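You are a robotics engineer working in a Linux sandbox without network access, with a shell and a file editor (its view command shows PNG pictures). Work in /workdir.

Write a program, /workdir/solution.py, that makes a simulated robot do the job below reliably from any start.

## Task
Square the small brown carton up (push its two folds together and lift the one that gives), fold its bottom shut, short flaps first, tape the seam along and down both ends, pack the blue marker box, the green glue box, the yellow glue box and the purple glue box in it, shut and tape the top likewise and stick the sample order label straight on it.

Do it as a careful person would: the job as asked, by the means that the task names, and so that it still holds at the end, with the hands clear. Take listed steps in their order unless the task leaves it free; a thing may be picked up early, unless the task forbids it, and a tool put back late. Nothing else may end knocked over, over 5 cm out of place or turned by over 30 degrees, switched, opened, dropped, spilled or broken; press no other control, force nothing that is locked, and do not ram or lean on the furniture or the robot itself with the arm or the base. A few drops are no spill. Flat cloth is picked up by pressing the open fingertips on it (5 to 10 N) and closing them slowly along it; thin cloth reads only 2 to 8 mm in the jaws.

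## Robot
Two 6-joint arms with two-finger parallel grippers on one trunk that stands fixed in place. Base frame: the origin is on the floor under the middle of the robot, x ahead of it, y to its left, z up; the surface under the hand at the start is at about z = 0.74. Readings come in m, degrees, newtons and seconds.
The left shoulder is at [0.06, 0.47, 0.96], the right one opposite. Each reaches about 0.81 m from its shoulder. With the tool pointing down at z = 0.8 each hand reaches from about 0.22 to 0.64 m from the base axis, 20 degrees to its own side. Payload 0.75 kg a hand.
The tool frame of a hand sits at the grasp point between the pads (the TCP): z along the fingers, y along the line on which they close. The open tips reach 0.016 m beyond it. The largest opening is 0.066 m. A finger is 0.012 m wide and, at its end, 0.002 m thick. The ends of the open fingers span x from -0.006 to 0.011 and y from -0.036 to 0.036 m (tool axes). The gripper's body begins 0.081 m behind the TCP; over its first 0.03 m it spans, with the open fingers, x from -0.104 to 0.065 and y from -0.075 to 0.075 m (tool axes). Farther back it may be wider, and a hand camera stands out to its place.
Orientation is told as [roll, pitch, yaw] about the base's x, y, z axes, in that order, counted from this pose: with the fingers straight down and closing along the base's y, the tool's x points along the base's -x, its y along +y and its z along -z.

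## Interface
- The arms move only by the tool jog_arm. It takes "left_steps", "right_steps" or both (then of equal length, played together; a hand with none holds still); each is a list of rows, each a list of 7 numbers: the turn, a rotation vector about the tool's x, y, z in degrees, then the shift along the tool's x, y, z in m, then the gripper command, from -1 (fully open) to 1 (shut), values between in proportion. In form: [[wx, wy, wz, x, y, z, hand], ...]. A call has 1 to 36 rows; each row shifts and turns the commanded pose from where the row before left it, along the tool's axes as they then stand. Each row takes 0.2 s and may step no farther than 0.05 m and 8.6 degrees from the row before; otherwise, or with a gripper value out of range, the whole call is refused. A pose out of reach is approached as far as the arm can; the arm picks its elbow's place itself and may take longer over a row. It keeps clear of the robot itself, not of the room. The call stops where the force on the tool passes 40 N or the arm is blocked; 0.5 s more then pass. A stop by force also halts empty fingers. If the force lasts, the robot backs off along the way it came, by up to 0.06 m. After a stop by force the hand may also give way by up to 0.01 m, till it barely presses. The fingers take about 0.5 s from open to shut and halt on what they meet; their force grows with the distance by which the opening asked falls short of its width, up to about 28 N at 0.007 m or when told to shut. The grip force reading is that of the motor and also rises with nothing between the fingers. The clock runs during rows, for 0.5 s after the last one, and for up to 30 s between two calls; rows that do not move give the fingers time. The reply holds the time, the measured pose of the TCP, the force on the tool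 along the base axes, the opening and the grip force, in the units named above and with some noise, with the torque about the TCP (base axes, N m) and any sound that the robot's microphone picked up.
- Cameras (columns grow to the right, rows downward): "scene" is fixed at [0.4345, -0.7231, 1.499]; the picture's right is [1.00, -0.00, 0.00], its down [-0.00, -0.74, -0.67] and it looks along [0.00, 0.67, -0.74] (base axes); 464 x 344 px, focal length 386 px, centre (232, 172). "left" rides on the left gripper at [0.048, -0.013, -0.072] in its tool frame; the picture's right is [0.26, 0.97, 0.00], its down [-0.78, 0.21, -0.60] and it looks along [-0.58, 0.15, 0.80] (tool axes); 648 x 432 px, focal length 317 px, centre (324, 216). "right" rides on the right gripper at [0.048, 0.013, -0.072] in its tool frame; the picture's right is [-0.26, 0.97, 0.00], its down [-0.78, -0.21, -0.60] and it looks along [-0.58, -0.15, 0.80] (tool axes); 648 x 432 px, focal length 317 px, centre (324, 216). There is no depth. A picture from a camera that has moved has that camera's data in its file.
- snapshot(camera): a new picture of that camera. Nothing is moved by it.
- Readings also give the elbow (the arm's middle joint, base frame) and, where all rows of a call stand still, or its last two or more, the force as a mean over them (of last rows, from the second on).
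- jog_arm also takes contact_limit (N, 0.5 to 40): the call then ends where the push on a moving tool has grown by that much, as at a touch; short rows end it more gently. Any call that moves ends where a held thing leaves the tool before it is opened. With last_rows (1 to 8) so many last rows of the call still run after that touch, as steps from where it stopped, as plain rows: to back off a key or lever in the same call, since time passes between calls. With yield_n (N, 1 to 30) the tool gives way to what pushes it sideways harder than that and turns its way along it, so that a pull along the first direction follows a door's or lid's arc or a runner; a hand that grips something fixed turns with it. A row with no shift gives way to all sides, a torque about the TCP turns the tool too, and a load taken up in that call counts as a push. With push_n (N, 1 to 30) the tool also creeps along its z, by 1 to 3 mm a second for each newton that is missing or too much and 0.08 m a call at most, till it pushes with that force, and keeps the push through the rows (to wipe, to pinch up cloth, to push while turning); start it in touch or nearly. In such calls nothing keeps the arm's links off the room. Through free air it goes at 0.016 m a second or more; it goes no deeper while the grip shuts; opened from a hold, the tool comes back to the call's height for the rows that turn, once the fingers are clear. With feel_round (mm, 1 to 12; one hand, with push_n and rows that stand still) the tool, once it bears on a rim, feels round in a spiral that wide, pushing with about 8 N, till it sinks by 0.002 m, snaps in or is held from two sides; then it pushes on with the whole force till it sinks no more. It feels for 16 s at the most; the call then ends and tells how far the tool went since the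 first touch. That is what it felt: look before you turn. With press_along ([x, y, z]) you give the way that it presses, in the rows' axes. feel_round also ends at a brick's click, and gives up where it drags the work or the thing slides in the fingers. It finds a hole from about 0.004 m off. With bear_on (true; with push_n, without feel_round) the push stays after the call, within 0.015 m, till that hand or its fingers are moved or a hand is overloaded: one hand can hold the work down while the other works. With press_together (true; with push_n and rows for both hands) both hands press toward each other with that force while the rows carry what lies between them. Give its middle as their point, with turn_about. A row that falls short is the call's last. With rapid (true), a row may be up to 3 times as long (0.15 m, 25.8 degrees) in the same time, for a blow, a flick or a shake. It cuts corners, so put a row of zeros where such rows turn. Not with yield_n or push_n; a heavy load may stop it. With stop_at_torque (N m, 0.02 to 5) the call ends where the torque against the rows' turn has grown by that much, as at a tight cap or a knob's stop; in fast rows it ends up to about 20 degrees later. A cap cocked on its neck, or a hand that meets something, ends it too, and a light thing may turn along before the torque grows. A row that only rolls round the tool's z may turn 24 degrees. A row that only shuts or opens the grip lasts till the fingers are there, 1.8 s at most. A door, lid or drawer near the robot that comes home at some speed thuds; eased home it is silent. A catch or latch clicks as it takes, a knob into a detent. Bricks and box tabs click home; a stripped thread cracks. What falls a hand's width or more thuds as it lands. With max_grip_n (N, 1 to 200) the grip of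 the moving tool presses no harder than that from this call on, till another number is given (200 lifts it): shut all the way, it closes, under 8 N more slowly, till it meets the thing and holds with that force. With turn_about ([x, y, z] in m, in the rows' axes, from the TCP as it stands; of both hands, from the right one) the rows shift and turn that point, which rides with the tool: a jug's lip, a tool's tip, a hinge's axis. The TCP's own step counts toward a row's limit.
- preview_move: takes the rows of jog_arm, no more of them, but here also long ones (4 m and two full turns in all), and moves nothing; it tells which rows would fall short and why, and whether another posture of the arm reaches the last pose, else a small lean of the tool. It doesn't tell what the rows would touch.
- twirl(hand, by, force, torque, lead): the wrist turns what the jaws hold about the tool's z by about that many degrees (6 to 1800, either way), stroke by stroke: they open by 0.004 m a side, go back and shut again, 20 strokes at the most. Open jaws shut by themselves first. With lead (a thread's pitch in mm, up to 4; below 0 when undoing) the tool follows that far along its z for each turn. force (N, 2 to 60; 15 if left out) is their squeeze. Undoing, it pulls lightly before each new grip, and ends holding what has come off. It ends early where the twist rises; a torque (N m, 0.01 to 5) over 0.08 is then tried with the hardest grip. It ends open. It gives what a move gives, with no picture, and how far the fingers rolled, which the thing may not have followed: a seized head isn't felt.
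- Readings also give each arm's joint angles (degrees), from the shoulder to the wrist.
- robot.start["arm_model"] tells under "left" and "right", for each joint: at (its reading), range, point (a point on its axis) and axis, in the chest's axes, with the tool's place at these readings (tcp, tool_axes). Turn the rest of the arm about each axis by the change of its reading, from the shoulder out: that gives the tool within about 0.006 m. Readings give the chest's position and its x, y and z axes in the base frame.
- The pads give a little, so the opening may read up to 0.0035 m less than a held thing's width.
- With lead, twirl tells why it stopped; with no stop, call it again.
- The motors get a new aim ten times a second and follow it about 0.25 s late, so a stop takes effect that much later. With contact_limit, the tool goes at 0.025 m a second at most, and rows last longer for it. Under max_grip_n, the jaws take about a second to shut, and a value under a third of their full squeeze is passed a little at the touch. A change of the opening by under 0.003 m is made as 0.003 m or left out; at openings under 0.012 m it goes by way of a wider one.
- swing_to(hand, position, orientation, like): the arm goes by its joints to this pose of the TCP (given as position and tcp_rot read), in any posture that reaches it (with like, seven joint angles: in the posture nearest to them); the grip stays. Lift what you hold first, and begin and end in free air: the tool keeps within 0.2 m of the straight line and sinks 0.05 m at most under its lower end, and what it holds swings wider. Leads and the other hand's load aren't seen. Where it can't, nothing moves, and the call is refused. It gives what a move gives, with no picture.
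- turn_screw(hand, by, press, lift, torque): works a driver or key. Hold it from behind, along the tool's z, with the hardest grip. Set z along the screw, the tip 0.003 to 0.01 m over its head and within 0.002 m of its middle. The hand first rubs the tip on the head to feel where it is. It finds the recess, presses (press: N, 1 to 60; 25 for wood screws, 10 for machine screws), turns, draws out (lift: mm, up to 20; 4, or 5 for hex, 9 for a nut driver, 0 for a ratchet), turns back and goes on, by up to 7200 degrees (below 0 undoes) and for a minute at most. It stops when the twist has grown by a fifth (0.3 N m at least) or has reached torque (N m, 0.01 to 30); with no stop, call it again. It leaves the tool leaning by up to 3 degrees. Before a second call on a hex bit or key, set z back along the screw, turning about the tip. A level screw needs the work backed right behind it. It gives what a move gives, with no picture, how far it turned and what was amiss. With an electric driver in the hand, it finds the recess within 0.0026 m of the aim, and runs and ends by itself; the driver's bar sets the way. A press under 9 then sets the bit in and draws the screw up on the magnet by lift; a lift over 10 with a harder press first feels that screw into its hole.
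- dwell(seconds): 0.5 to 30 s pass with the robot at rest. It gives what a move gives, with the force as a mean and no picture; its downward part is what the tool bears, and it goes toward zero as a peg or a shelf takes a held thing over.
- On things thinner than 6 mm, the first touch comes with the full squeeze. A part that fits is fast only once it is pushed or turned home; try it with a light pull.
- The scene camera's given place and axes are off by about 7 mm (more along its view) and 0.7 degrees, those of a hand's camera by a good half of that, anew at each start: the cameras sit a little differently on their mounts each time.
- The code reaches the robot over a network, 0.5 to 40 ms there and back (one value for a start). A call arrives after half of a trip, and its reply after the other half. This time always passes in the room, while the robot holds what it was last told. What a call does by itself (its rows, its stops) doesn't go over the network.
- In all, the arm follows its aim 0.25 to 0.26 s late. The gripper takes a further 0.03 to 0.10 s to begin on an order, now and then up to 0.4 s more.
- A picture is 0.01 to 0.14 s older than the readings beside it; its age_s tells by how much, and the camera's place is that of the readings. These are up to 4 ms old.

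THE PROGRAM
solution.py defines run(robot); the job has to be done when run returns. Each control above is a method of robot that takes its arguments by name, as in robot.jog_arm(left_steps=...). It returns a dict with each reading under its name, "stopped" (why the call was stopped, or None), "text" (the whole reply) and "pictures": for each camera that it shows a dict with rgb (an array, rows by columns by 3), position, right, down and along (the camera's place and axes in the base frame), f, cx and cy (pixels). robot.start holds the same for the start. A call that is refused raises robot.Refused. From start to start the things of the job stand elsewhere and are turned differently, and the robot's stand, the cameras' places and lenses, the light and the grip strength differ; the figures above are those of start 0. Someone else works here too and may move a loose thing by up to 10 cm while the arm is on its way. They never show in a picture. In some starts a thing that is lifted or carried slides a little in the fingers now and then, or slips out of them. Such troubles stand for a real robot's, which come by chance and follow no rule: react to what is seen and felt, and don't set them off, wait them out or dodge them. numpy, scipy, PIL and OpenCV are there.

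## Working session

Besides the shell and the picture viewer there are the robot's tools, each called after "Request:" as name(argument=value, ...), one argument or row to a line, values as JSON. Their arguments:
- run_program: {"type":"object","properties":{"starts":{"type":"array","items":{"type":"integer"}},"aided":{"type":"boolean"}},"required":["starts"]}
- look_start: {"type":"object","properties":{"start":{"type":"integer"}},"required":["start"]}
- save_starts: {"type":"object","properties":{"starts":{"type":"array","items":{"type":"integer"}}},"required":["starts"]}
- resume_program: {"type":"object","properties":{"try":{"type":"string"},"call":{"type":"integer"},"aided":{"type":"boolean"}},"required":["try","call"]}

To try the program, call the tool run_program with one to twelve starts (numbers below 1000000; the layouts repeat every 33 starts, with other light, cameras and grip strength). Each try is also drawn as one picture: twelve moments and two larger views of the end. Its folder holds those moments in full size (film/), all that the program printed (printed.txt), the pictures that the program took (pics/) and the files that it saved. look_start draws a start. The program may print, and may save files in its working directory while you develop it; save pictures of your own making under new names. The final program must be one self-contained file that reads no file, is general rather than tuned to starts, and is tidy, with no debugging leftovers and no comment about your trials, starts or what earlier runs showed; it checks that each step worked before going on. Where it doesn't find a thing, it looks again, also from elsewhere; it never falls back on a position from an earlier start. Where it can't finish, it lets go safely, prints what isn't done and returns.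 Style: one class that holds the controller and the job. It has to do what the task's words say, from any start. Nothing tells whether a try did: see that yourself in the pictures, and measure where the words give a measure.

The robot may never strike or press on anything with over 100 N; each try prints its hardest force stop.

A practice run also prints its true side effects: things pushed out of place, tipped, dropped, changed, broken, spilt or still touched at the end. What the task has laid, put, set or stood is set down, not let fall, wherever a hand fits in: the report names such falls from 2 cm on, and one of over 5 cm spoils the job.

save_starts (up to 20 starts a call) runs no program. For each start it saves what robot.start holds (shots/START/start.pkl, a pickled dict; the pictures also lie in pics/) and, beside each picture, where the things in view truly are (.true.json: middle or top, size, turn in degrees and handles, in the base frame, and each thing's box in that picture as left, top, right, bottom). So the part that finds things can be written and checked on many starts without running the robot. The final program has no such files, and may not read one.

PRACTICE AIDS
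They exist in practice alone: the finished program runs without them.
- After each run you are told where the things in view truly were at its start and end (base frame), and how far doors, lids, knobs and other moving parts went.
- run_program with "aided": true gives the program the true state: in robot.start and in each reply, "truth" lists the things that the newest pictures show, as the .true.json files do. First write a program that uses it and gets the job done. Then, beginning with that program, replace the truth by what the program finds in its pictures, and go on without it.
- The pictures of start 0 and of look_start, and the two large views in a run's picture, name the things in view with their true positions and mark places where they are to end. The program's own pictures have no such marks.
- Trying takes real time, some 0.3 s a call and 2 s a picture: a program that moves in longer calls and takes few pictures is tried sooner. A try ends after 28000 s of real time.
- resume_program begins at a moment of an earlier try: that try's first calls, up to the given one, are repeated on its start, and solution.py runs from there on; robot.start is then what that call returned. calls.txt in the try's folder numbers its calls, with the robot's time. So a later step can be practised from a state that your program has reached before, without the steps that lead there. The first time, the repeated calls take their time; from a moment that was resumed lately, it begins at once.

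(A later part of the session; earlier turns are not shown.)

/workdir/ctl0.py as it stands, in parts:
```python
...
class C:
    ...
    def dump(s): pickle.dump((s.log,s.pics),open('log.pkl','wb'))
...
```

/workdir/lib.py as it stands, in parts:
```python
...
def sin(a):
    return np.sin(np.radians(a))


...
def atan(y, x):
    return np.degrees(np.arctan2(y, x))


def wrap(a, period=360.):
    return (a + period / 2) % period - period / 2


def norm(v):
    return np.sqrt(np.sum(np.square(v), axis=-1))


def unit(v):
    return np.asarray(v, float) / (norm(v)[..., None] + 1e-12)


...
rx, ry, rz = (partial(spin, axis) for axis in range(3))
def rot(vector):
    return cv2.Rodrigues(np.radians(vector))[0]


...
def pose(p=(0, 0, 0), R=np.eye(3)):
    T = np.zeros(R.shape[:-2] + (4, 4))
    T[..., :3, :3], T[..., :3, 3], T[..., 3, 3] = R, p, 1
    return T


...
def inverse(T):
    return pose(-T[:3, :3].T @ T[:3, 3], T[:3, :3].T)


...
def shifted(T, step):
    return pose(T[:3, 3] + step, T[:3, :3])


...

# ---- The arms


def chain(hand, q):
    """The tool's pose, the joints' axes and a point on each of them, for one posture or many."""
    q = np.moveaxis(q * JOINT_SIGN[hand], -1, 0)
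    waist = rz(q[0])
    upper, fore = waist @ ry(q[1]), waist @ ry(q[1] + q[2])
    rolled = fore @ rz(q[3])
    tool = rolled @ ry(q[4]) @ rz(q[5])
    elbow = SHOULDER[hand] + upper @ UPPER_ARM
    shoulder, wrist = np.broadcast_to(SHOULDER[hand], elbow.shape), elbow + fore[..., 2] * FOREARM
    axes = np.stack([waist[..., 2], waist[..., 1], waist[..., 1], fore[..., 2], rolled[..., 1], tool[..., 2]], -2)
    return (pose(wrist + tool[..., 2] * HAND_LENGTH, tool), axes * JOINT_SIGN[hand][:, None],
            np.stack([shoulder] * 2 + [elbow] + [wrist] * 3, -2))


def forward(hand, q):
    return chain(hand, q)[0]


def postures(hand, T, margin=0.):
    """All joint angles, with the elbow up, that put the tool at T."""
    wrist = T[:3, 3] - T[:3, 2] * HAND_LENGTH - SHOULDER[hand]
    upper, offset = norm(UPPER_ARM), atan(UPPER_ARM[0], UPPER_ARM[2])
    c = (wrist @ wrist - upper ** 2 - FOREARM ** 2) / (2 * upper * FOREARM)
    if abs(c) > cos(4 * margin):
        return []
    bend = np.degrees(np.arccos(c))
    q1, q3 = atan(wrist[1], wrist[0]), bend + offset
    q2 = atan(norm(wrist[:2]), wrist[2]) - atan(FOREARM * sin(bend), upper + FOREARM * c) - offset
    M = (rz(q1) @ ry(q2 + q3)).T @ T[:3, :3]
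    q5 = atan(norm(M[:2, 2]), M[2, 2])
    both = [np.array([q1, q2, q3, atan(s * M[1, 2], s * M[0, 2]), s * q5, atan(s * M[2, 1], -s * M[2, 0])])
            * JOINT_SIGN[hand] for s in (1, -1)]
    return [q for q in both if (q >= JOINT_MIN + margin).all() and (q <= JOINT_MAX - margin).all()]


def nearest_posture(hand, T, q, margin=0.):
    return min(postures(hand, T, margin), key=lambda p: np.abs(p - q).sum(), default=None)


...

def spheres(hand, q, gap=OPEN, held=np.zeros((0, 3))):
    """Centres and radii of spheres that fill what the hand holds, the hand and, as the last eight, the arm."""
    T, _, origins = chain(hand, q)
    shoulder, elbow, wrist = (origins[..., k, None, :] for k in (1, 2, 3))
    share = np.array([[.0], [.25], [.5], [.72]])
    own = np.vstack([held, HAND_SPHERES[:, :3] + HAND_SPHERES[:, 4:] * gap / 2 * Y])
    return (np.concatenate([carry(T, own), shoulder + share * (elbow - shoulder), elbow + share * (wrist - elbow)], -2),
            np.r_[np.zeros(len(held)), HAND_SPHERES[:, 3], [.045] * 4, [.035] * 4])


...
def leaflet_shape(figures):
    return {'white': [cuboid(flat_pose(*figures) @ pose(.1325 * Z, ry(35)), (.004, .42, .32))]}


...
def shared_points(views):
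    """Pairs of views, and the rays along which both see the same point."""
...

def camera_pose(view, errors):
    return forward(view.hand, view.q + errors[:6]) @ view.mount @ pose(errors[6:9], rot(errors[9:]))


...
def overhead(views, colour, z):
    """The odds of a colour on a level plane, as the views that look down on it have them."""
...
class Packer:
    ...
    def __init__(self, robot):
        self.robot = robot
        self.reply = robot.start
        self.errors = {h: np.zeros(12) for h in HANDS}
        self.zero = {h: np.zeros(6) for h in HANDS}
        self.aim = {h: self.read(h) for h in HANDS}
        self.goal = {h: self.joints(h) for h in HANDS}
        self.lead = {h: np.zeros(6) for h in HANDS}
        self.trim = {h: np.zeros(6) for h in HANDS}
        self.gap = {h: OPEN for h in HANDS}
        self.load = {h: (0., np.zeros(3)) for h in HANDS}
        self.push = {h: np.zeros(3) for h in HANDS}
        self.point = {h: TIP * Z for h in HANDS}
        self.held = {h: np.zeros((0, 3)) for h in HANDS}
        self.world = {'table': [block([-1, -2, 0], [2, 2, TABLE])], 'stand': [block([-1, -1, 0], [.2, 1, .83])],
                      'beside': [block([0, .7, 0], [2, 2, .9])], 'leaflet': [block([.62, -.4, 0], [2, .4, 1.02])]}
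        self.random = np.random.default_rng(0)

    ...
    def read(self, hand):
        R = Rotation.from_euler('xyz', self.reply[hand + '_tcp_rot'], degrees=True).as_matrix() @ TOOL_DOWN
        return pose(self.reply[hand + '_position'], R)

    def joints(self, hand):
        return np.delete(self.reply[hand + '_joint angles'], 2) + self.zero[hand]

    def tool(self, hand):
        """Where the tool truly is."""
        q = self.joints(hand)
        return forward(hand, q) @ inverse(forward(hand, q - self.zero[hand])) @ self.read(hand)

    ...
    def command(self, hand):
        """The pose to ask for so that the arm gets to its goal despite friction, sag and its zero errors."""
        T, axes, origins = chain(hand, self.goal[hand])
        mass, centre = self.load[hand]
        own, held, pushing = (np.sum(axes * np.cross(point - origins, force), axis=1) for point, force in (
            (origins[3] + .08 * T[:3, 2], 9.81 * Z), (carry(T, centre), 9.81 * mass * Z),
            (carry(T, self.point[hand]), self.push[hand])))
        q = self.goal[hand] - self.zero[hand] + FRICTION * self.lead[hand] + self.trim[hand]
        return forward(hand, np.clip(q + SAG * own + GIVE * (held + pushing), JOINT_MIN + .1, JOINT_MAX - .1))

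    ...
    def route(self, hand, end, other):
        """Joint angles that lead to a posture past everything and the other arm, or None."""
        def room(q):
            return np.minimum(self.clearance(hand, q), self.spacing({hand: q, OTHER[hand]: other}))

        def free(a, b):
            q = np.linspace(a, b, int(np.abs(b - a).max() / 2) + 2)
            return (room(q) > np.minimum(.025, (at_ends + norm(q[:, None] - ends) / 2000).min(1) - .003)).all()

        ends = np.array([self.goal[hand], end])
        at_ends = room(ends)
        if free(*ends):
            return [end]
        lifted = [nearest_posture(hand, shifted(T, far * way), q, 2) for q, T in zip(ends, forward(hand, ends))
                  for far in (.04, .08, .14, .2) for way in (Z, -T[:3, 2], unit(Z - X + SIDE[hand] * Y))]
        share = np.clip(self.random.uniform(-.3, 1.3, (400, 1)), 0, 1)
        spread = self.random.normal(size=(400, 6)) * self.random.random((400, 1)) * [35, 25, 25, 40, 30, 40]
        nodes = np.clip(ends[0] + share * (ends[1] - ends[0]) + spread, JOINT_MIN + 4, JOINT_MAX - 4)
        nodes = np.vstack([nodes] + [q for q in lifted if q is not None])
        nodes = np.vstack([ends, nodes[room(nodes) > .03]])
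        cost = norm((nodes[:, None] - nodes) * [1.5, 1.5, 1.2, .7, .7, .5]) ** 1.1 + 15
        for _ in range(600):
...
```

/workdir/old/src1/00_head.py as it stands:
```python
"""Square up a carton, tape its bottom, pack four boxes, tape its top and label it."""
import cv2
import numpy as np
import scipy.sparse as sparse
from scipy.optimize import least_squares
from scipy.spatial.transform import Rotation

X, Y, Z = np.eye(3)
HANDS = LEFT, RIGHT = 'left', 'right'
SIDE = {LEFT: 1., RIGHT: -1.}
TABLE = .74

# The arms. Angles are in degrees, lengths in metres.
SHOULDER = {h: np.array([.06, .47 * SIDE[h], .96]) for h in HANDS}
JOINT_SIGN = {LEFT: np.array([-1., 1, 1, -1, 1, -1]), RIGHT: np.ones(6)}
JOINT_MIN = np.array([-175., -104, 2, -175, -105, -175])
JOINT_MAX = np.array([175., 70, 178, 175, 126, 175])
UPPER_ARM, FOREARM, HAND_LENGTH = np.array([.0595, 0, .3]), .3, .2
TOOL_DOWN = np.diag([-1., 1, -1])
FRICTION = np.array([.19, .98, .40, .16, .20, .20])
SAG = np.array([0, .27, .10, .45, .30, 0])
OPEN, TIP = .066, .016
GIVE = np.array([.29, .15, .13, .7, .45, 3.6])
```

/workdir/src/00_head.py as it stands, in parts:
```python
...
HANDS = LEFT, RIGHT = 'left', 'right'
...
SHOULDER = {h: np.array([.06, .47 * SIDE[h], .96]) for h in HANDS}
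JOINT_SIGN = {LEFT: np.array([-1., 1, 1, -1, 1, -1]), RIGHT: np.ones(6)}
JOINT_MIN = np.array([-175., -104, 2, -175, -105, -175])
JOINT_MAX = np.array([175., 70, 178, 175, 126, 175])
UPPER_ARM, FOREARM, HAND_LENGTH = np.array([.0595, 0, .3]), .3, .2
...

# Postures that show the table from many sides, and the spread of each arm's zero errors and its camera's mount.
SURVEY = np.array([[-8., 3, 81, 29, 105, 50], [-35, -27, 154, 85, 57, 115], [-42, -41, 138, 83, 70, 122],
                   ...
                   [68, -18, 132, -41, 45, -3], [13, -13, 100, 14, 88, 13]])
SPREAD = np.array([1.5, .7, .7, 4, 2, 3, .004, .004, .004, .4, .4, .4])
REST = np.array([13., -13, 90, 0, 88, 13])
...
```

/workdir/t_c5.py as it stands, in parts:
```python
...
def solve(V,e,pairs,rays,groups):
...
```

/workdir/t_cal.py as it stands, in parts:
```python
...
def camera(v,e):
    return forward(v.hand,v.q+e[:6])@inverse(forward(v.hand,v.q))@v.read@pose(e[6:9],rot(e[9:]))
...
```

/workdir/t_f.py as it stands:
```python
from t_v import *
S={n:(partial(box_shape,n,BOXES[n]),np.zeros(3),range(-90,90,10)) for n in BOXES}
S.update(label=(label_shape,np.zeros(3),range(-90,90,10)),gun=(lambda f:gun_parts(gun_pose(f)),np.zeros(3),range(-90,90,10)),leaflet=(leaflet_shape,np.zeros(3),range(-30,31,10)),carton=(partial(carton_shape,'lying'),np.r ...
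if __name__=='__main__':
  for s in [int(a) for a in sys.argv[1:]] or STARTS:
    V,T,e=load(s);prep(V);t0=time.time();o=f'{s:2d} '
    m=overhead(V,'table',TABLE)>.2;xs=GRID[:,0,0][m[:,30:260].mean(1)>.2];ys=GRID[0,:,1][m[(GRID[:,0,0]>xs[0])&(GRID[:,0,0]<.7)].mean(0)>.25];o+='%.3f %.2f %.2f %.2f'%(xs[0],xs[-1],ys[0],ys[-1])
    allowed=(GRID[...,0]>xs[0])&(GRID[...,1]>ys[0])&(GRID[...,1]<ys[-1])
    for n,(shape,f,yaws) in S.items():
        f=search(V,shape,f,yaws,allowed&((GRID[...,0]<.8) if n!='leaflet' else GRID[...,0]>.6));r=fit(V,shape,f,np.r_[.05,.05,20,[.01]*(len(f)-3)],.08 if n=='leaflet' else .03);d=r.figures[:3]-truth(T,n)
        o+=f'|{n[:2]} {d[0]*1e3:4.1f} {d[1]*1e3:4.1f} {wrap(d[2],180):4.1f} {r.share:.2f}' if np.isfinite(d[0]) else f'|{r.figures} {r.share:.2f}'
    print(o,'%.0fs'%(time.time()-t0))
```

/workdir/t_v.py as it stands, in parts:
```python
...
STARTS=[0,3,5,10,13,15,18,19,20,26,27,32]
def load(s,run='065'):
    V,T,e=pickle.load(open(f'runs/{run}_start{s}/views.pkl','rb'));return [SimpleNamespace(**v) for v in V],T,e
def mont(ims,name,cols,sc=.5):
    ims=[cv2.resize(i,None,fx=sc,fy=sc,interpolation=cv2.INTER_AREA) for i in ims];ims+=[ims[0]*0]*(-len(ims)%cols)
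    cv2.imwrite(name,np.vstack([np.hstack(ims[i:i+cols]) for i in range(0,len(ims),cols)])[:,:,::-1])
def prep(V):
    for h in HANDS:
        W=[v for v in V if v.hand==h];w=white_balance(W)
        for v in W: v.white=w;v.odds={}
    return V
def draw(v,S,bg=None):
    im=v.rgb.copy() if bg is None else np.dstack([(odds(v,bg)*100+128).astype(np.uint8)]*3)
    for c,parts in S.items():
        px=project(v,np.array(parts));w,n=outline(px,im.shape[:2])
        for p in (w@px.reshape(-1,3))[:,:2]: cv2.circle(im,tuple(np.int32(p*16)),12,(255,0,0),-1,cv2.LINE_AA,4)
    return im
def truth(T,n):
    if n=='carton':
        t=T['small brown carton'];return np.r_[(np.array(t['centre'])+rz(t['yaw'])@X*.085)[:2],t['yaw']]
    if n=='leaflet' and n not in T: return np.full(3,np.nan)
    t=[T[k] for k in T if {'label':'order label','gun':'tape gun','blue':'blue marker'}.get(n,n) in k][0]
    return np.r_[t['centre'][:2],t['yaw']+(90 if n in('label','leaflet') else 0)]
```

```bash
cd /workdir && python3 - <<'E'
import re
s=open('src/05_math.py').read()
i=s.index('# ---- The arms')
s=s[:i]+'''# ---- The arms


def arm_model(hand, errors=np.zeros(18)):
    """An arm with errors in the zeros of its joints, in the mount of its shoulder and in that of its camera."""
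    return SimpleNamespace(sign=JOINT_SIGN[hand], zero=errors[:6], lens=pose(errors[12:15], rot(errors[15:])),
                           base=pose(SHOULDER[hand] + errors[6:9], rot(errors[9:12])))


def chain(arm, q):
    """The tool's pose, the joints' axes and a point on each of them, for one posture or many."""
    q = np.moveaxis((q + arm.zero) * arm.sign, -1, 0)
    waist = arm.base[:3, :3] @ rz(q[0])
    upper, fore = waist @ ry(q[1]), waist @ ry(q[1] + q[2])
    rolled = fore @ rz(q[3])
    tool = rolled @ ry(q[4]) @ rz(q[5])
    elbow = arm.base[:3, 3] + upper @ UPPER_ARM
    shoulder, wrist = np.broadcast_to(arm.base[:3, 3], elbow.shape), elbow + fore[..., 2] * FOREARM
    axes = np.stack([waist[..., 2], waist[..., 1], waist[..., 1], fore[..., 2], rolled[..., 1], tool[..., 2]], -2)
    return (pose(wrist + tool[..., 2] * HAND_LENGTH, tool), axes * arm.sign[:, None],
            np.stack([shoulder] * 2 + [elbow] + [wrist] * 3, -2))


def forward(arm, q):
    return chain(arm, q)[0]


def postures(arm, T):
    """Both postures, with the elbow up, for one pose of the tool or many. Those out of reach hold NaN."""
    T = inverse(arm.base) @ T
    x, y, z = np.moveaxis(T[..., :3, 3] - T[..., :3, 2] * HAND_LENGTH, -1, 0)
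    upper, offset = norm(UPPER_ARM), atan(UPPER_ARM[0], UPPER_ARM[2])
    c = (x * x + y * y + z * z - upper ** 2 - FOREARM ** 2) / (2 * upper * FOREARM)
    bend = np.degrees(np.arccos(np.where(np.abs(c) < 1, c, np.nan)))
    q1, q3 = atan(y, x), bend + offset
    q2 = atan(np.hypot(x, y), z) - atan(FOREARM * sin(bend), upper + FOREARM * c) - offset
    M = (rz(q1) @ ry(q2 + q3)).swapaxes(-1, -2) @ T[..., :3, :3]
    q = np.stack([q1, q2, q3, atan(M[..., 1, 2], M[..., 0, 2]), atan(norm(M[..., :2, 2]), M[..., 2, 2]),
                  atan(M[..., 2, 1], -M[..., 2, 0])], -1)
    return wrap(np.array([q, q * [1, 1, 1, 1, -1, 1] + [0, 0, 0, 180, 0, 180]]) * arm.sign - arm.zero)


def leeway(q):
    """How many degrees a posture keeps from the joints' ends and from the stretched arm."""
    return np.nan_to_num(np.minimum(np.minimum(q - JOINT_MIN, JOINT_MAX - q).min(-1), (q[..., 2] - 11) / 4), nan=-1)


def nearest_posture(arm, T, q):
    return min((p for p in postures(arm, T) if leeway(p) > 0), key=lambda p: np.abs(p - q).sum(), default=None)
'''
open('src/05_math.py','w').write(s)
s=open('src/06_solid.py').read()
s=s.replace("def spheres(hand, q","def spheres(arm, q").replace("chain(hand, q)","chain(arm, q)")
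open('src/06_solid.py','w').write(s)
s=open('src/10_motion.py').read()
s=s.replace("        self.errors = {h: np.zeros(12) for h in HANDS}\n        self.zero = {h: np.zeros(6) for h in HANDS}\n","        self.nominal = {h: arm_model(h) for h in HANDS}\n        self.arm = dict(self.nominal)\n")
s=s.replace(" + self.zero[hand]\n","\n").replace("forward(hand, q) @ inverse(forward(hand, q - self.zero[hand]))","forward(self.arm[hand], q) @ inverse(forward(self.nominal[hand], q))")
s=s.replace(" - self.zero[hand]","").replace("forward(hand, np.clip","forward(self.nominal[hand], np.clip").replace("forward(hand, ","forward(self.arm[hand], ").replace("chain(hand, ","chain(self.arm[hand], ").replace("nearest_posture(hand, ","nearest_posture(self.arm[hand], ")
s=s.replace("despite friction, sag and its zero errors","despite friction, sag and load")
open('src/10_motion.py','w').write(s)
s=open('src/20_plan.py').read()
s=s.replace("spheres(hand, ","spheres(self.arm[hand], ").replace("nearest_posture(hand, shifted(T, far * way), q, 2) for q, T in zip(ends, forward(hand, ends))","nearest_posture(arm, shifted(T, far * way), q) for q, T in zip(ends, forward(arm, ends))").replace("        ends = np.array([self.goal[hand], end])","        arm, ends = self.arm[hand], np.array([self.goal[hand], end])")
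open('src/20_plan.py','w').write(s)
s=open('src/00_head.py').read()
s=s.replace("SPREAD = np.array([1.5, .7, .7, 4, 2, 3, .004, .004, .004, .4, .4, .4])","SPREAD = np.array([1.5, .7, .7, 4, 2, 3, .003, .003, .003, .4, .4, .01, .004, .004, .004, .4, .4, .4])").replace("the spread of each arm's zero errors and its camera's mount","the spread of each arm's errors")
open('src/00_head.py','w').write(s)
s=open('src/07_calibration.py').read()
s=s[:s.index('def camera_pose')]+'''def camera_pose(view, arm):
    return forward(arm, view.q) @ view.mount @ arm.lens


def calibration(views):
    """Models of both arms under which the views agree with each other, or None."""
    def arms(x):
        return {h: arm_model(h, errors) for h, errors in zip(HANDS, x.reshape(2, -1) * SPREAD)}

    def misses(x):
        arm = arms(x)
        T = np.array([camera_pose(view, arm[view.hand]) for view in views])[pairs]
        d = np.einsum('nkij,nkj->nki', T[..., :3, :3], rays)
        normals = np.cross(unit(T[:, :1, :3, 3] - T[:, 1:, :3, 3]), d)
        return views[0].f * np.sum(normals[:, 0] * d[:, 1], 1) / norm(normals.reshape(-1, 6))

    pairs, rays = shared_points(views)
    if len(pairs) < 500:
        return None
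    x, prior = np.zeros(2 * len(SPREAD)), np.eye(2 * len(SPREAD))
    for scale in np.r_[np.geomspace(30, .5, 12), [.5] * 4]:
        miss = misses(x)
        weight = .5 / np.hypot(scale, miss)
        J = np.array([misses(x + e) - misses(x - e) for e in prior / 1000]).T * 500 * weight[:, None]
        x = x - np.linalg.solve(J.T @ J + prior, J.T @ (miss * weight) + x)
    return arms(x) if np.median(np.abs(miss)) < .6 else None
'''
open('src/07_calibration.py','w').write(s)
E
python3 mk.py lib; cat > t_r.py <<'E'
from t_v import *
import lib
for s in STARTS:
    V,T,e=load(s);prep(V)
    for v in V: v.pose=camera_pose(v,arm_model(v.hand))
    A=calibration(V)
    for v in V: v.pose=camera_pose(v,A[v.hand])
    pickle.dump((V,T,A),open(f'/tmp/cal{s}.pkl','wb'))
E
time python3 t_r.py; python3 - <<'E'
from t_f import *
ims=[]
for s in (0,20,5):
    V,T,A=pickle.load(open(f'/tmp/cal{s}.pkl','rb'))
    L=leaflet_shape(truth(T,'leaflet'))
    ims+=[draw(V[6],L),draw(V[3],L,'white')]
    m=np.dstack([overhead(V,c,z) for c,z in(('brown',.75),('white',.87),('table',.74))]);ims.append(cv2.resize((m[::-1,::-1]*127+128).astype(np.uint8),(648,432)))
mont(ims,'v/a.png',3,.7)
E
```

```text
real	1m24.389s
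user	2m8.368s
sys	0m2.815s
```

View /workdir/v/a.png

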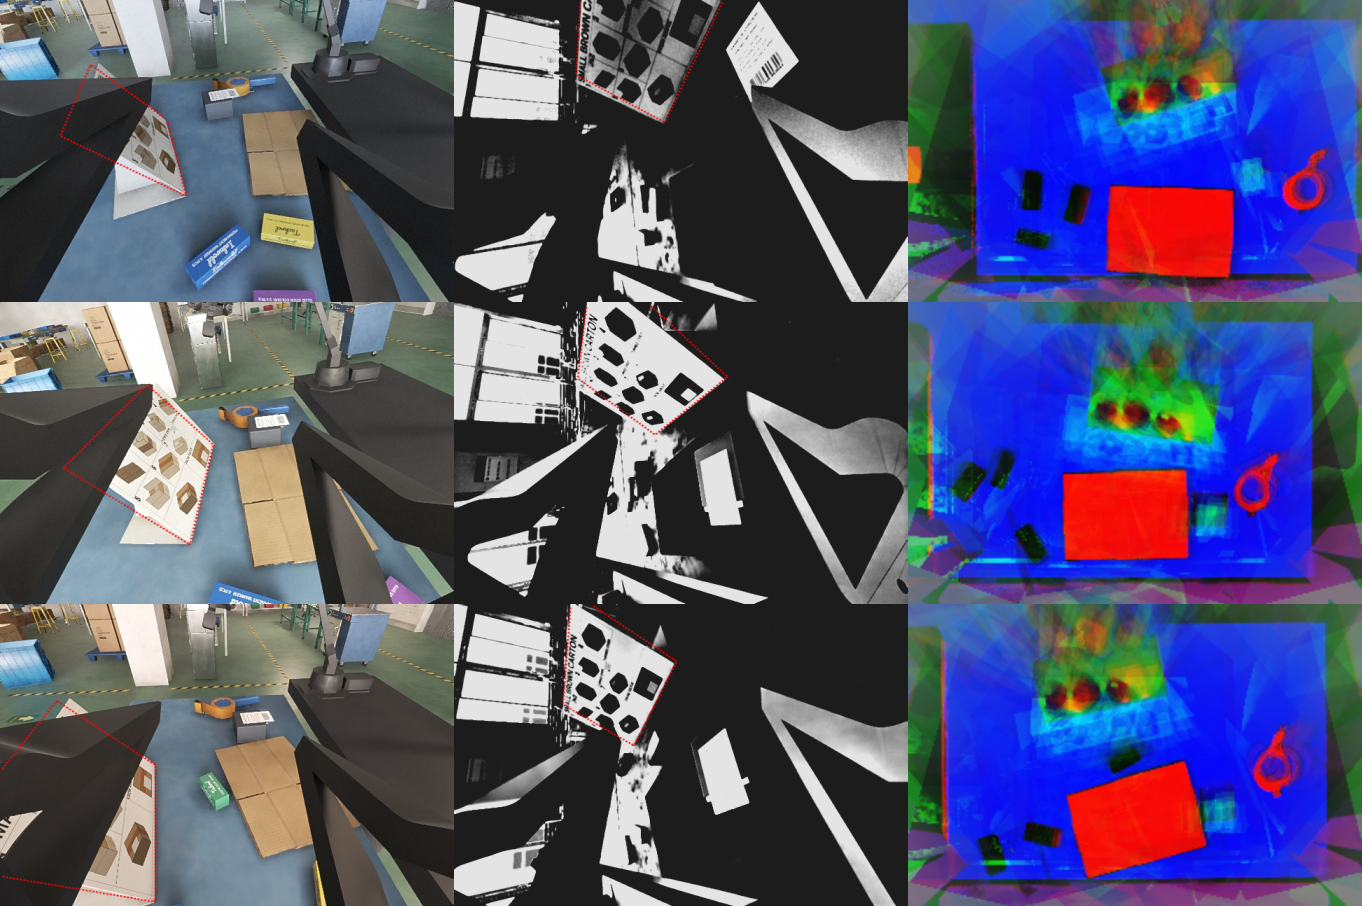

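```bash
cd /workdir && cut -c1-190 runs/026*/out.txt | tail -16; echo; cut -c1-190 runs/033*/out.txt | tail -12; echo;  cut -c1-200 runs/039*/out.txt | head -12; echo; cut -c1-200 runs/057*/out.txt | grep -v '^ ' | head -12
```

```text
[20] el 4 over 0.016 D 405 L(467,80,757) e(1,2,-1) F(-5,7,4) g66| R(508,-344,780) e(1,-11,-4) F(6,-6,-3) g66| B(479,-49,748) y-84 t3 LW2 
[21] el 9 over 0.022 D 403 L(467,81,756) e(2,3,-1) F(-4,8,5) g66| R(509,-339,812) e(3,-14,-3) F(1,-8,-2) g66| B(479,-49,747) y-84 t3 LW14 
[22] el 12 over 0.027 D 395 L(467,81,756) e(2,3,-1) F(-4,8,6) g66| R(510,-328,833) e(5,-10,0) F(3,-8,-1) g66| B(480,-49,742) y-84 t0 LW28 
[23] el 14 over 0.034 D 391 L(467,81,756) e(2,3,-1) F(-4,7,6) g66| R(509,-321,846) e(5,-13,1) F(0,-9,0) g66| B(480,-49,742) y-84 t0 LW33 
[27] open L(467,91,757) e(3,4,0) F(-2,7,6) g66| R(498,-206,922) e(4,-2,9) F(-4,-5,7) g66| B(479,-46,745) y-85 t2 LW81 
[29] left off L(448,246,955) e(0,-1,-1) F(0,-1,-4) g66| R(498,-205,922) e(4,-1,9) F(-4,-5,9) g66| LW80 
MARK hooked 29
[31] over L(463,94,994) e(0,0,2) F(-6,4,-3) g66| R(484,-102,904) e(1,3,6) F(-3,-2,0) g66| LW116 
[32] touch L(463,94,916) e(-1,0,3) F(0,0,9) g66| R(484,-103,900) e(1,2,3) F(-3,-2,1) g66| LW116 
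[34] 130 L(461,124,890) e(1,1,-1) F(5,-4,1) g66| R(484,-103,899) e(1,2,2) F(-3,-1,1) g66| LW132 
STOP 35 stopped in row 23 (left hand): the force on the tool passed its limit at 46 N (the readings are from after the stop); the commanded pose is now the measured one
[36] flat L(451,182,792) e(0,0,0) F(0,-1,-3) g66| R(505,-305,976) e(0,0,0) F(2,0,1) g66| LW128 
MARK flat 36
[38] free L(469,43,1008) e(0,-1,18) F(-8,7,-4) g66| R(505,-305,976) e(0,0,0) F(1,0,0) g66| LW87 
[40] later L(468,43,1008) e(0,-2,18) F(-4,4,0) g66| R(505,-305,976) e(-1,0,-1) F(1,0,0) g66| LW87 
MARK square 40

['(40,42,43,19,115,45)', '(40,42,43,19,115,45)']
Traceback (most recent call last):
  File "solution.py", line 344, in run
    try: job(c)
         ~~~^^^
  File "solution.py", line 434, in job
    c.grip({h:.03 for h in HANDS});c.move(pinch(at(90,0),G,back=.05),speed=.1);c.snap('scene');c.tell('free')
                                   ~~~~~~^^^^^^^^^^^^^^^^^^^^^^^^^^^^^^^^^^^^^
  File "solution.py", line 248, in move
    raise Trouble(f'the {hand} arm cannot follow its way')
<run_path>.Trouble: the left arm cannot follow its way


[76] spun L(252,35,919) e(0,1,0) F(0,0,3) g5| R(467,-73,929) e(0,-1,9) F(-6,-8,-4) g8| B(333,-79,878) y-26 t88 LB172 LW89 RB162 
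[79] free L(211,67,1053) e(1,0,-3) F(2,-4,-1) g66| R(517,-102,1051) e(1,0,-5) F(7,4,1) g66| B(333,-79,876) y-29 t90 LB105 LW88 RB99 
[84] pre L(422,106,1001) e(0,0,-1) F(3,-2,-1) g66| R(322,-105,1002) e(1,0,0) F(0,0,-2) g66| B(333,-79,876) y-29 t90 LB105 LW88 RB99 
[88] free L(403,65,985) e(0,1,-6) F(1,-1,-3) g66| R(341,-64,991) e(0,-1,0) F(0,-1,-4) g66| B(337,-81,876) y-25 t90 BB52 FB52 FT2 LB105 LW88 RB99 
[97] hold L(310,28,947) e(0,-2,11) F(0,0,11) g65| B(337,-81,876) y-25 t90 BB90 FB89 LB105 LW88 RB99 
[104] at R(480,-552,766) e(0,-1,0) F(0,1,-4) g50| BB90 FB90 LB105 LW88 RB99 
[105] gun R(480,-552,767) e(0,-1,1) F(-1,0,-1) g22| BB90 FB90 LB105 LW88 RB99 

[108] lift R(482,-550,846) e(2,1,0) F(1,-1,-8) g22| BB90 FB90 LB105 LW88 RB99 

[112] near R(467,-151,1152) e(1,1,-1) F(-4,-3,-7) g22| BB90 FB90 LB105 LW88 RB99 


[164] pre L(437,110,848) e(1,-1,0) F(1,-1,-3) g0| R(339,-87,847) e(0,0,-1) F(-2,0,-3) g66| B(347,-65,876) y-26 t90 BB90 FB91 LB105 LW88 RB99 
['(21,55,79,-100,-87,47)', '(47,36,133,-18,-73,-165)']
[167] clamp L(437,109,849) e(4,3,0) F(10,13,-4) g0| R(340,-80,849) e(-2,2,1) F(-10,-17,5) g66| B(344,-62,876) y-27 t90 BB90 FB91 LB105 LW88 RB99 
[169] lift L(436,109,865) e(3,3,-4) F(13,10,-5) g0| R(338,-80,865) e(-4,2,-3) F(-5,-10,-5) g66| B(343,-62,892) y-28 t90 BB90 FB91 LB105 LW88 RB99 
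[171] roll (15, 30, 45) L(434,109,918) e(1,3,-7) F(10,10,-4) g0| R(342,-82,922) e(0,0,-1) F(-2,-10,-4) g66| B(364,-73,945) y-27 t91 BB90 FB91 LB105 LW88 RB99 
[173] roll (60, 75, 90) L(435,108,884) e(2,3,-2) F(2,16,-2) g0| R(342,-82,883) e(1,0,0) F(-10,-18,4) g66| B(375,-79,890) y30 t89 BB90 FB91 LW88 RB99 
[175] roll (105, 120, 135) L(434,109,902) e(0,3,-7) F(3,13,0) g0| R(341,-81,904) e(-1,0,-3) F(-3,-10,-5) g66| B(369,-77,889) y153 t90 FB91 LW88 RB99 
[177] roll (150, 165, 180) L(435,107,848) e(2,2,1) F(2,15,1) g0| R(339,-81,845) e(-3,0,-2) F(-10,-16,3) g66| B(352,-67,816) y152 t88 FB91 LB103 LW88 RB99 
[179] down L(435,107,827) e(2,1,1) F(2,14,2) g0| R(340,-82,823) e(-2,0,-3) F(-8,-12,2) g66| B(353,-67,795) y152 t88 FB91 LB103 LW88 RB99 
[182] free L(447,133,826) e(1,0,0) F(-6,2,3) g0| R(327,-109,824) e(-2,0,-2) F(1,3,-5) g66| B(353,-68,792) y151 t90 FB91 LB103 LW88 RB99 
[186] end L(360,301,1099) e(0,1,-1) F(4,-1,1) g66| R(360,-300,1099) e(0,0,-1) F(-4,-2,-2) g66| B(353,-68,792) y151 t90 FB91 LW88 RB99 
```

```bash
cd /workdir && ls && wc -l src/* ex/* && cat mk.py && cat src/00_head.py src/05_math.py
```

```text
an1.py
an2.py
an3.py
an4.py
an5.py
an6.py
an7.py
an8.py
an9.py
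b.sh
ba.py
crop.py
ctl0.py
dev.py
dry.py
ex
go.sh
kin.py
lib.py
lst.py
mk.py
mont.py
o.sh
old
pics
runs
sh.sh
shots
solution.py
src
start0
t_b.py
t_c4.py
t_c5.py
t_c6.py
t_cal.py
t_cal2.py
t_cal3.py
t_col.py
t_design.py
t_f.py
t_r.py
t_v.py
top.py
v
vt.py
    56 src/00_head.py
   147 src/05_math.py
    93 src/06_solid.py
    59 src/07_calibration.py
   119 src/08_vision.py
   150 src/10_motion.py
    73 src/20_plan.py
    29 src/30_see.py
    47 ex/_.py
    26 ex/a1.py
    28 ex/a10.py
    27 ex/a11.py
    26 ex/a12.py
    24 ex/a2.py
    22 ex/a3.py
    14 ex/a4.py
    17 ex/a5.py
    18 ex/a6.py
    22 ex/a7.py
    25 ex/a8.py
    10 ex/a9.py
    16 ex/b1.py
    19 ex/b2.py
    21 ex/c1.py
    10 ex/c2.py
    23 ex/c3.py
    17 ex/c4.py
    25 ex/c5.py
     9 ex/c6.py
    13 ex/c7.py
    11 ex/c8.py
     7 ex/c9.py
    22 ex/cal.py
    24 ex/d1.py
     5 ex/d2.py
     7 ex/d3.py
     9 ex/d4.py
    24 ex/d5.py
    15 ex/d6.py
    12 ex/d7.py
    23 ex/d8.py
    51 ex/e1.py
    67 ex/e2.py
    70 ex/e3.py
    25 ex/g1.py
    17 ex/g2.py
    25 ex/g3.py
    22 ex/g4.py
     6 ex/gc.py
   128 ex/h.py
     4 ex/s1.py
  1759 total
import sys,pickle,base64,glob
src=''.join(open(f).read() for f in sorted(glob.glob('/workdir/src/[0-8]*.py')))
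if sys.argv[1]=='final':
    open('/workdir/solution.py','w').write(src+open('/workdir/src/99_run.py').read());sys.exit()
if sys.argv[1]=='lib':
    open('/workdir/lib.py','w').write(src);sys.exit()
st='STATE=None\n'
if len(sys.argv)>2 and ':' in sys.argv[2]:
    r,n=sys.argv[2].split(':');d=glob.glob(f'/workdir/runs/{r}*')[0]
    e=[e for e in pickle.load(open(d+'/log.pkl','rb'))[0] if e['n']==int(n)][0]
    if 'st' in e: b=e['st']
    else:
        x=pickle.load(open(glob.glob('/workdir/runs/026*/state_square.pkl')[0],'rb'));x.update({k:e[k] for k in('n','aim','goal','lead','trim')});x['gap']={h:e['r'][h+'_finger_gap'] for h in x['gap']};b=pickle.dumps(x)
    st='import base64\nSTATE=pickle.loads(base64.b64decode(%r))\n'%base64.b64encode(b);print('resume',d,n,e['kind'])
elif len(sys.argv)>2:
    f=glob.glob(sys.argv[2])[0]
    st='import base64\nSTATE=pickle.loads(base64.b64decode(%r))\n'%base64.b64encode(open(f,'rb').read())
    print('resume',f,'at call',pickle.load(open(f,'rb'))['n'])
open('/workdir/solution.py','w').write(src+open('/workdir/dev.py').read()+st+open('/workdir/ex/h.py').read()+open(sys.argv[1]).read())
"""Square up a carton, tape its bottom, pack four boxes, tape its top and label it."""
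from functools import partial
from itertools import combinations, product
from types import SimpleNamespace

import cv2
import numpy as np
from scipy.sparse import coo_matrix, csgraph
from scipy.optimize import least_squares
from scipy.spatial.transform import Rotation

X, Y, Z = np.eye(3)
HANDS = LEFT, RIGHT = 'left', 'right'
SIDE, OTHER = {LEFT: 1., RIGHT: -1.}, {LEFT: RIGHT, RIGHT: LEFT}
TABLE = .74

# The arms. Angles are in degrees, lengths in metres.
SHOULDER = {h: np.array([.06, .47 * SIDE[h], .96]) for h in HANDS}
JOINT_SIGN = {LEFT: np.array([-1., 1, 1, -1, 1, -1]), RIGHT: np.ones(6)}
JOINT_MIN = np.array([-175., -104, 2, -175, -105, -175])
JOINT_MAX = np.array([175., 70, 178, 175, 126, 175])
UPPER_ARM, FOREARM, HAND_LENGTH = np.array([.0595, 0, .3]), .3, .2
TOOL_DOWN = np.diag([-1., 1, -1])
FRICTION = np.array([.19, .98, .40, .16, .20, .20])
SAG = np.array([0, .27, .10, .45, .30, 0])
OPEN, TIP = .066, .016
GIVE = np.array([.29, .15, .13, .7, .45, 3.6])

# Spheres that fill a hand, in the tool's axes: x, y, z, radius, and the jaw that they ride on.
HAND_SPHERES = np.array([(0, jaw * y, z, r, jaw) for jaw in (-1, 1) for y, z, r in (
    (.001, .011, .005), (.004, -.003, .009), (.008, -.022, .015), (.013, -.052, .024))]
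    + [(0, y, -.093, .023, 0) for y in (-.058, -.02, .02, .058)]
    + [(.042, y, -.094, .024, 0) for y in (-.012, .012)]
    + [(x, 0, -.125, .033, 0) for x in (-.045, -.083)] + [(0, 0, z, .037, 0) for z in (-.13, -.17, -.21)])
CUBE = np.array(list(product((-.5, .5), repeat=3)))

# Postures that show the table from many sides, and the spread of each arm's errors.
SURVEY = np.array([[-8., 3, 81, 29, 105, 50], [-35, -27, 154, 85, 57, 115], [-42, -41, 138, 83, 70, 122],
                   [-14, 25, 68, 87, 106, 68], [31, 14, 68, 33, 109, 40], [29, 36, 66, 5, 71, -92],
                   [65, 12, 87, -58, 88, -87], [65, -38, 139, -91, 22, -133], [70, -8, 130, -121, 30, -111],
                   [68, -18, 132, -41, 45, -3], [13, -13, 100, 14, 88, 13]])
SPREAD = np.array([1.5, .7, .7, 4, 2, 3, .003, .003, .003, .4, .4, .01, .004, .004, .004, .4, .4, .4])
REST = np.array([13., -13, 90, 0, 88, 13])

# The things. The carton's length, width and height are those between its creases.
LENGTH, WIDTH, HEIGHT, BOARD = .24, .17, .101, .0035
LONG_FLAP, SHORT_FLAP = .087, .079
BOXES = {'yellow': (.11, .053, .028), 'purple': (.11, .053, .028), 'green': (.102, .042, .042), 'blue': (.14, .04, .04)}
LABEL, FEEDER_TOP = (.114, .076, .0005), .815
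ROLLER = np.array([.1415, -.0505, 0])

# Colours: least and most hue, and least saturation.
COLOURS = {'brown': (15, 44, .2), 'orange': (12, 42, .42), 'yellow': (43, 70, .22), 'green': (120, 180, .17),
           'purple': (250, 330, .14), 'blue': (200, 240, .35), 'table': (180, 225, .13)}
CELL = .005
GRID = np.stack(np.meshgrid(np.arange(.1, 1.05, CELL), np.arange(-.75, .75, CELL), indexing='ij'), -1)


class Trouble(Exception):
    """A step did not work."""


# ---- Geometry


def sin(a):
    return np.sin(np.radians(a))


def cos(a):
    return np.cos(np.radians(a))


def atan(y, x):
    return np.degrees(np.arctan2(y, x))


def wrap(a, period=360.):
    return (a + period / 2) % period - period / 2


def norm(v):
    return np.sqrt(np.sum(np.square(v), axis=-1))


def unit(v):
    return np.asarray(v, float) / (norm(v)[..., None] + 1e-12)


def spin(axis, a):
    R, i, j = np.zeros(np.shape(a) + (3, 3)), (axis + 1) % 3, (axis + 2) % 3
    R[..., axis, axis], R[..., i, i], R[..., j, i] = 1, cos(a), sin(a)
    R[..., j, j], R[..., i, j] = R[..., i, i], -R[..., j, i]
    return R


rx, ry, rz = (partial(spin, axis) for axis in range(3))


def rot(vector):
    return cv2.Rodrigues(np.radians(vector))[0]


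def rotvec(R):
    return np.degrees(cv2.Rodrigues(R)[0].ravel())


def frame(z, x):
    """The axes whose z is given and whose x is as near as can be to the given one."""
    z = unit(z)
    x = unit(np.asarray(x, float) - z * np.dot(x, z))
    return np.column_stack([x, np.cross(z, x), z])


def pose(p=(0, 0, 0), R=np.eye(3)):
    T = np.zeros(R.shape[:-2] + (4, 4))
    T[..., :3, :3], T[..., :3, 3], T[..., 3, 3] = R, p, 1
    return T


def flat_pose(x, y, yaw, z=TABLE):
    return pose([x, y, z], rz(yaw))


def heading(T):
    return atan(T[1, 0], T[0, 0])


def inverse(T):
    return pose(-T[:3, :3].T @ T[:3, 3], T[:3, :3].T)


def carry(T, points):
    points = np.asarray(points, float)
    return points @ T[..., :3, :3].swapaxes(-1, -2) + (T[..., None, :3, 3] if points.ndim > 1 else T[..., :3, 3])


def shifted(T, step):
    return pose(T[:3, 3] + step, T[:3, :3])


def turned(T, vector, about):
    R = rot(vector)
    return pose(about - R @ about, R) @ T


def blend(A, B, t):
    return pose(A[:3, 3] + t * (B[:3, 3] - A[:3, 3]), A[:3, :3] @ rot(t * rotvec(A[:3, :3].T @ B[:3, :3])))


def apart(A, B):
    return norm(A[:3, 3] - B[:3, 3]), norm(rotvec(A[:3, :3].T @ B[:3, :3]))


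# ---- The arms


def arm_model(hand, errors=np.zeros(18)):
    """An arm with errors in the zeros of its joints, in the mount of its shoulder and in that of its camera."""
    return SimpleNamespace(sign=JOINT_SIGN[hand], zero=errors[:6], lens=pose(errors[12:15], rot(errors[15:])),
                           base=pose(SHOULDER[hand] + errors[6:9], rot(errors[9:12])))


def chain(arm, q):
    """The tool's pose, the joints' axes and a point on each of them, for one posture or many."""
    q = np.moveaxis((q + arm.zero) * arm.sign, -1, 0)
    waist = arm.base[:3, :3] @ rz(q[0])
    upper, fore = waist @ ry(q[1]), waist @ ry(q[1] + q[2])
    rolled = fore @ rz(q[3])
    tool = rolled @ ry(q[4]) @ rz(q[5])
    elbow = arm.base[:3, 3] + upper @ UPPER_ARM
    shoulder, wrist = np.broadcast_to(arm.base[:3, 3], elbow.shape), elbow + fore[..., 2] * FOREARM
    axes = np.stack([waist[..., 2], waist[..., 1], waist[..., 1], fore[..., 2], rolled[..., 1], tool[..., 2]], -2)
    return (pose(wrist + tool[..., 2] * HAND_LENGTH, tool), axes * arm.sign[:, None],
            np.stack([shoulder] * 2 + [elbow] + [wrist] * 3, -2))


def forward(arm, q):
    return chain(arm, q)[0]


def postures(arm, T):
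    """Both postures, with the elbow up, for one pose of the tool or many. Those out of reach hold NaN."""
    T = inverse(arm.base) @ T
    x, y, z = np.moveaxis(T[..., :3, 3] - T[..., :3, 2] * HAND_LENGTH, -1, 0)
    upper, offset = norm(UPPER_ARM), atan(UPPER_ARM[0], UPPER_ARM[2])
    c = (x * x + y * y + z * z - upper ** 2 - FOREARM ** 2) / (2 * upper * FOREARM)
    bend = np.degrees(np.arccos(np.where(np.abs(c) < 1, c, np.nan)))
    q1, q3 = atan(y, x), bend + offset
    q2 = atan(np.hypot(x, y), z) - atan(FOREARM * sin(bend), upper + FOREARM * c) - offset
    M = (rz(q1) @ ry(q2 + q3)).swapaxes(-1, -2) @ T[..., :3, :3]
    q = np.stack([q1, q2, q3, atan(M[..., 1, 2], M[..., 0, 2]), atan(norm(M[..., :2, 2]), M[..., 2, 2]),
                  atan(M[..., 2, 1], -M[..., 2, 0])], -1)
    return wrap(np.array([q, q * [1, 1, 1, 1, -1, 1] + [0, 0, 0, 180, 0, 180]]) * arm.sign - arm.zero)


def leeway(q):
    """How many degrees a posture keeps from the joints' ends and from the stretched arm."""
    return np.nan_to_num(np.minimum(np.minimum(q - JOINT_MIN, JOINT_MAX - q).min(-1), (q[..., 2] - 11) / 4), nan=-1)


def nearest_posture(arm, T, q):
    return min((p for p in postures(arm, T) if leeway(p) > 0), key=lambda p: np.abs(p - q).sum(), default=None)
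```

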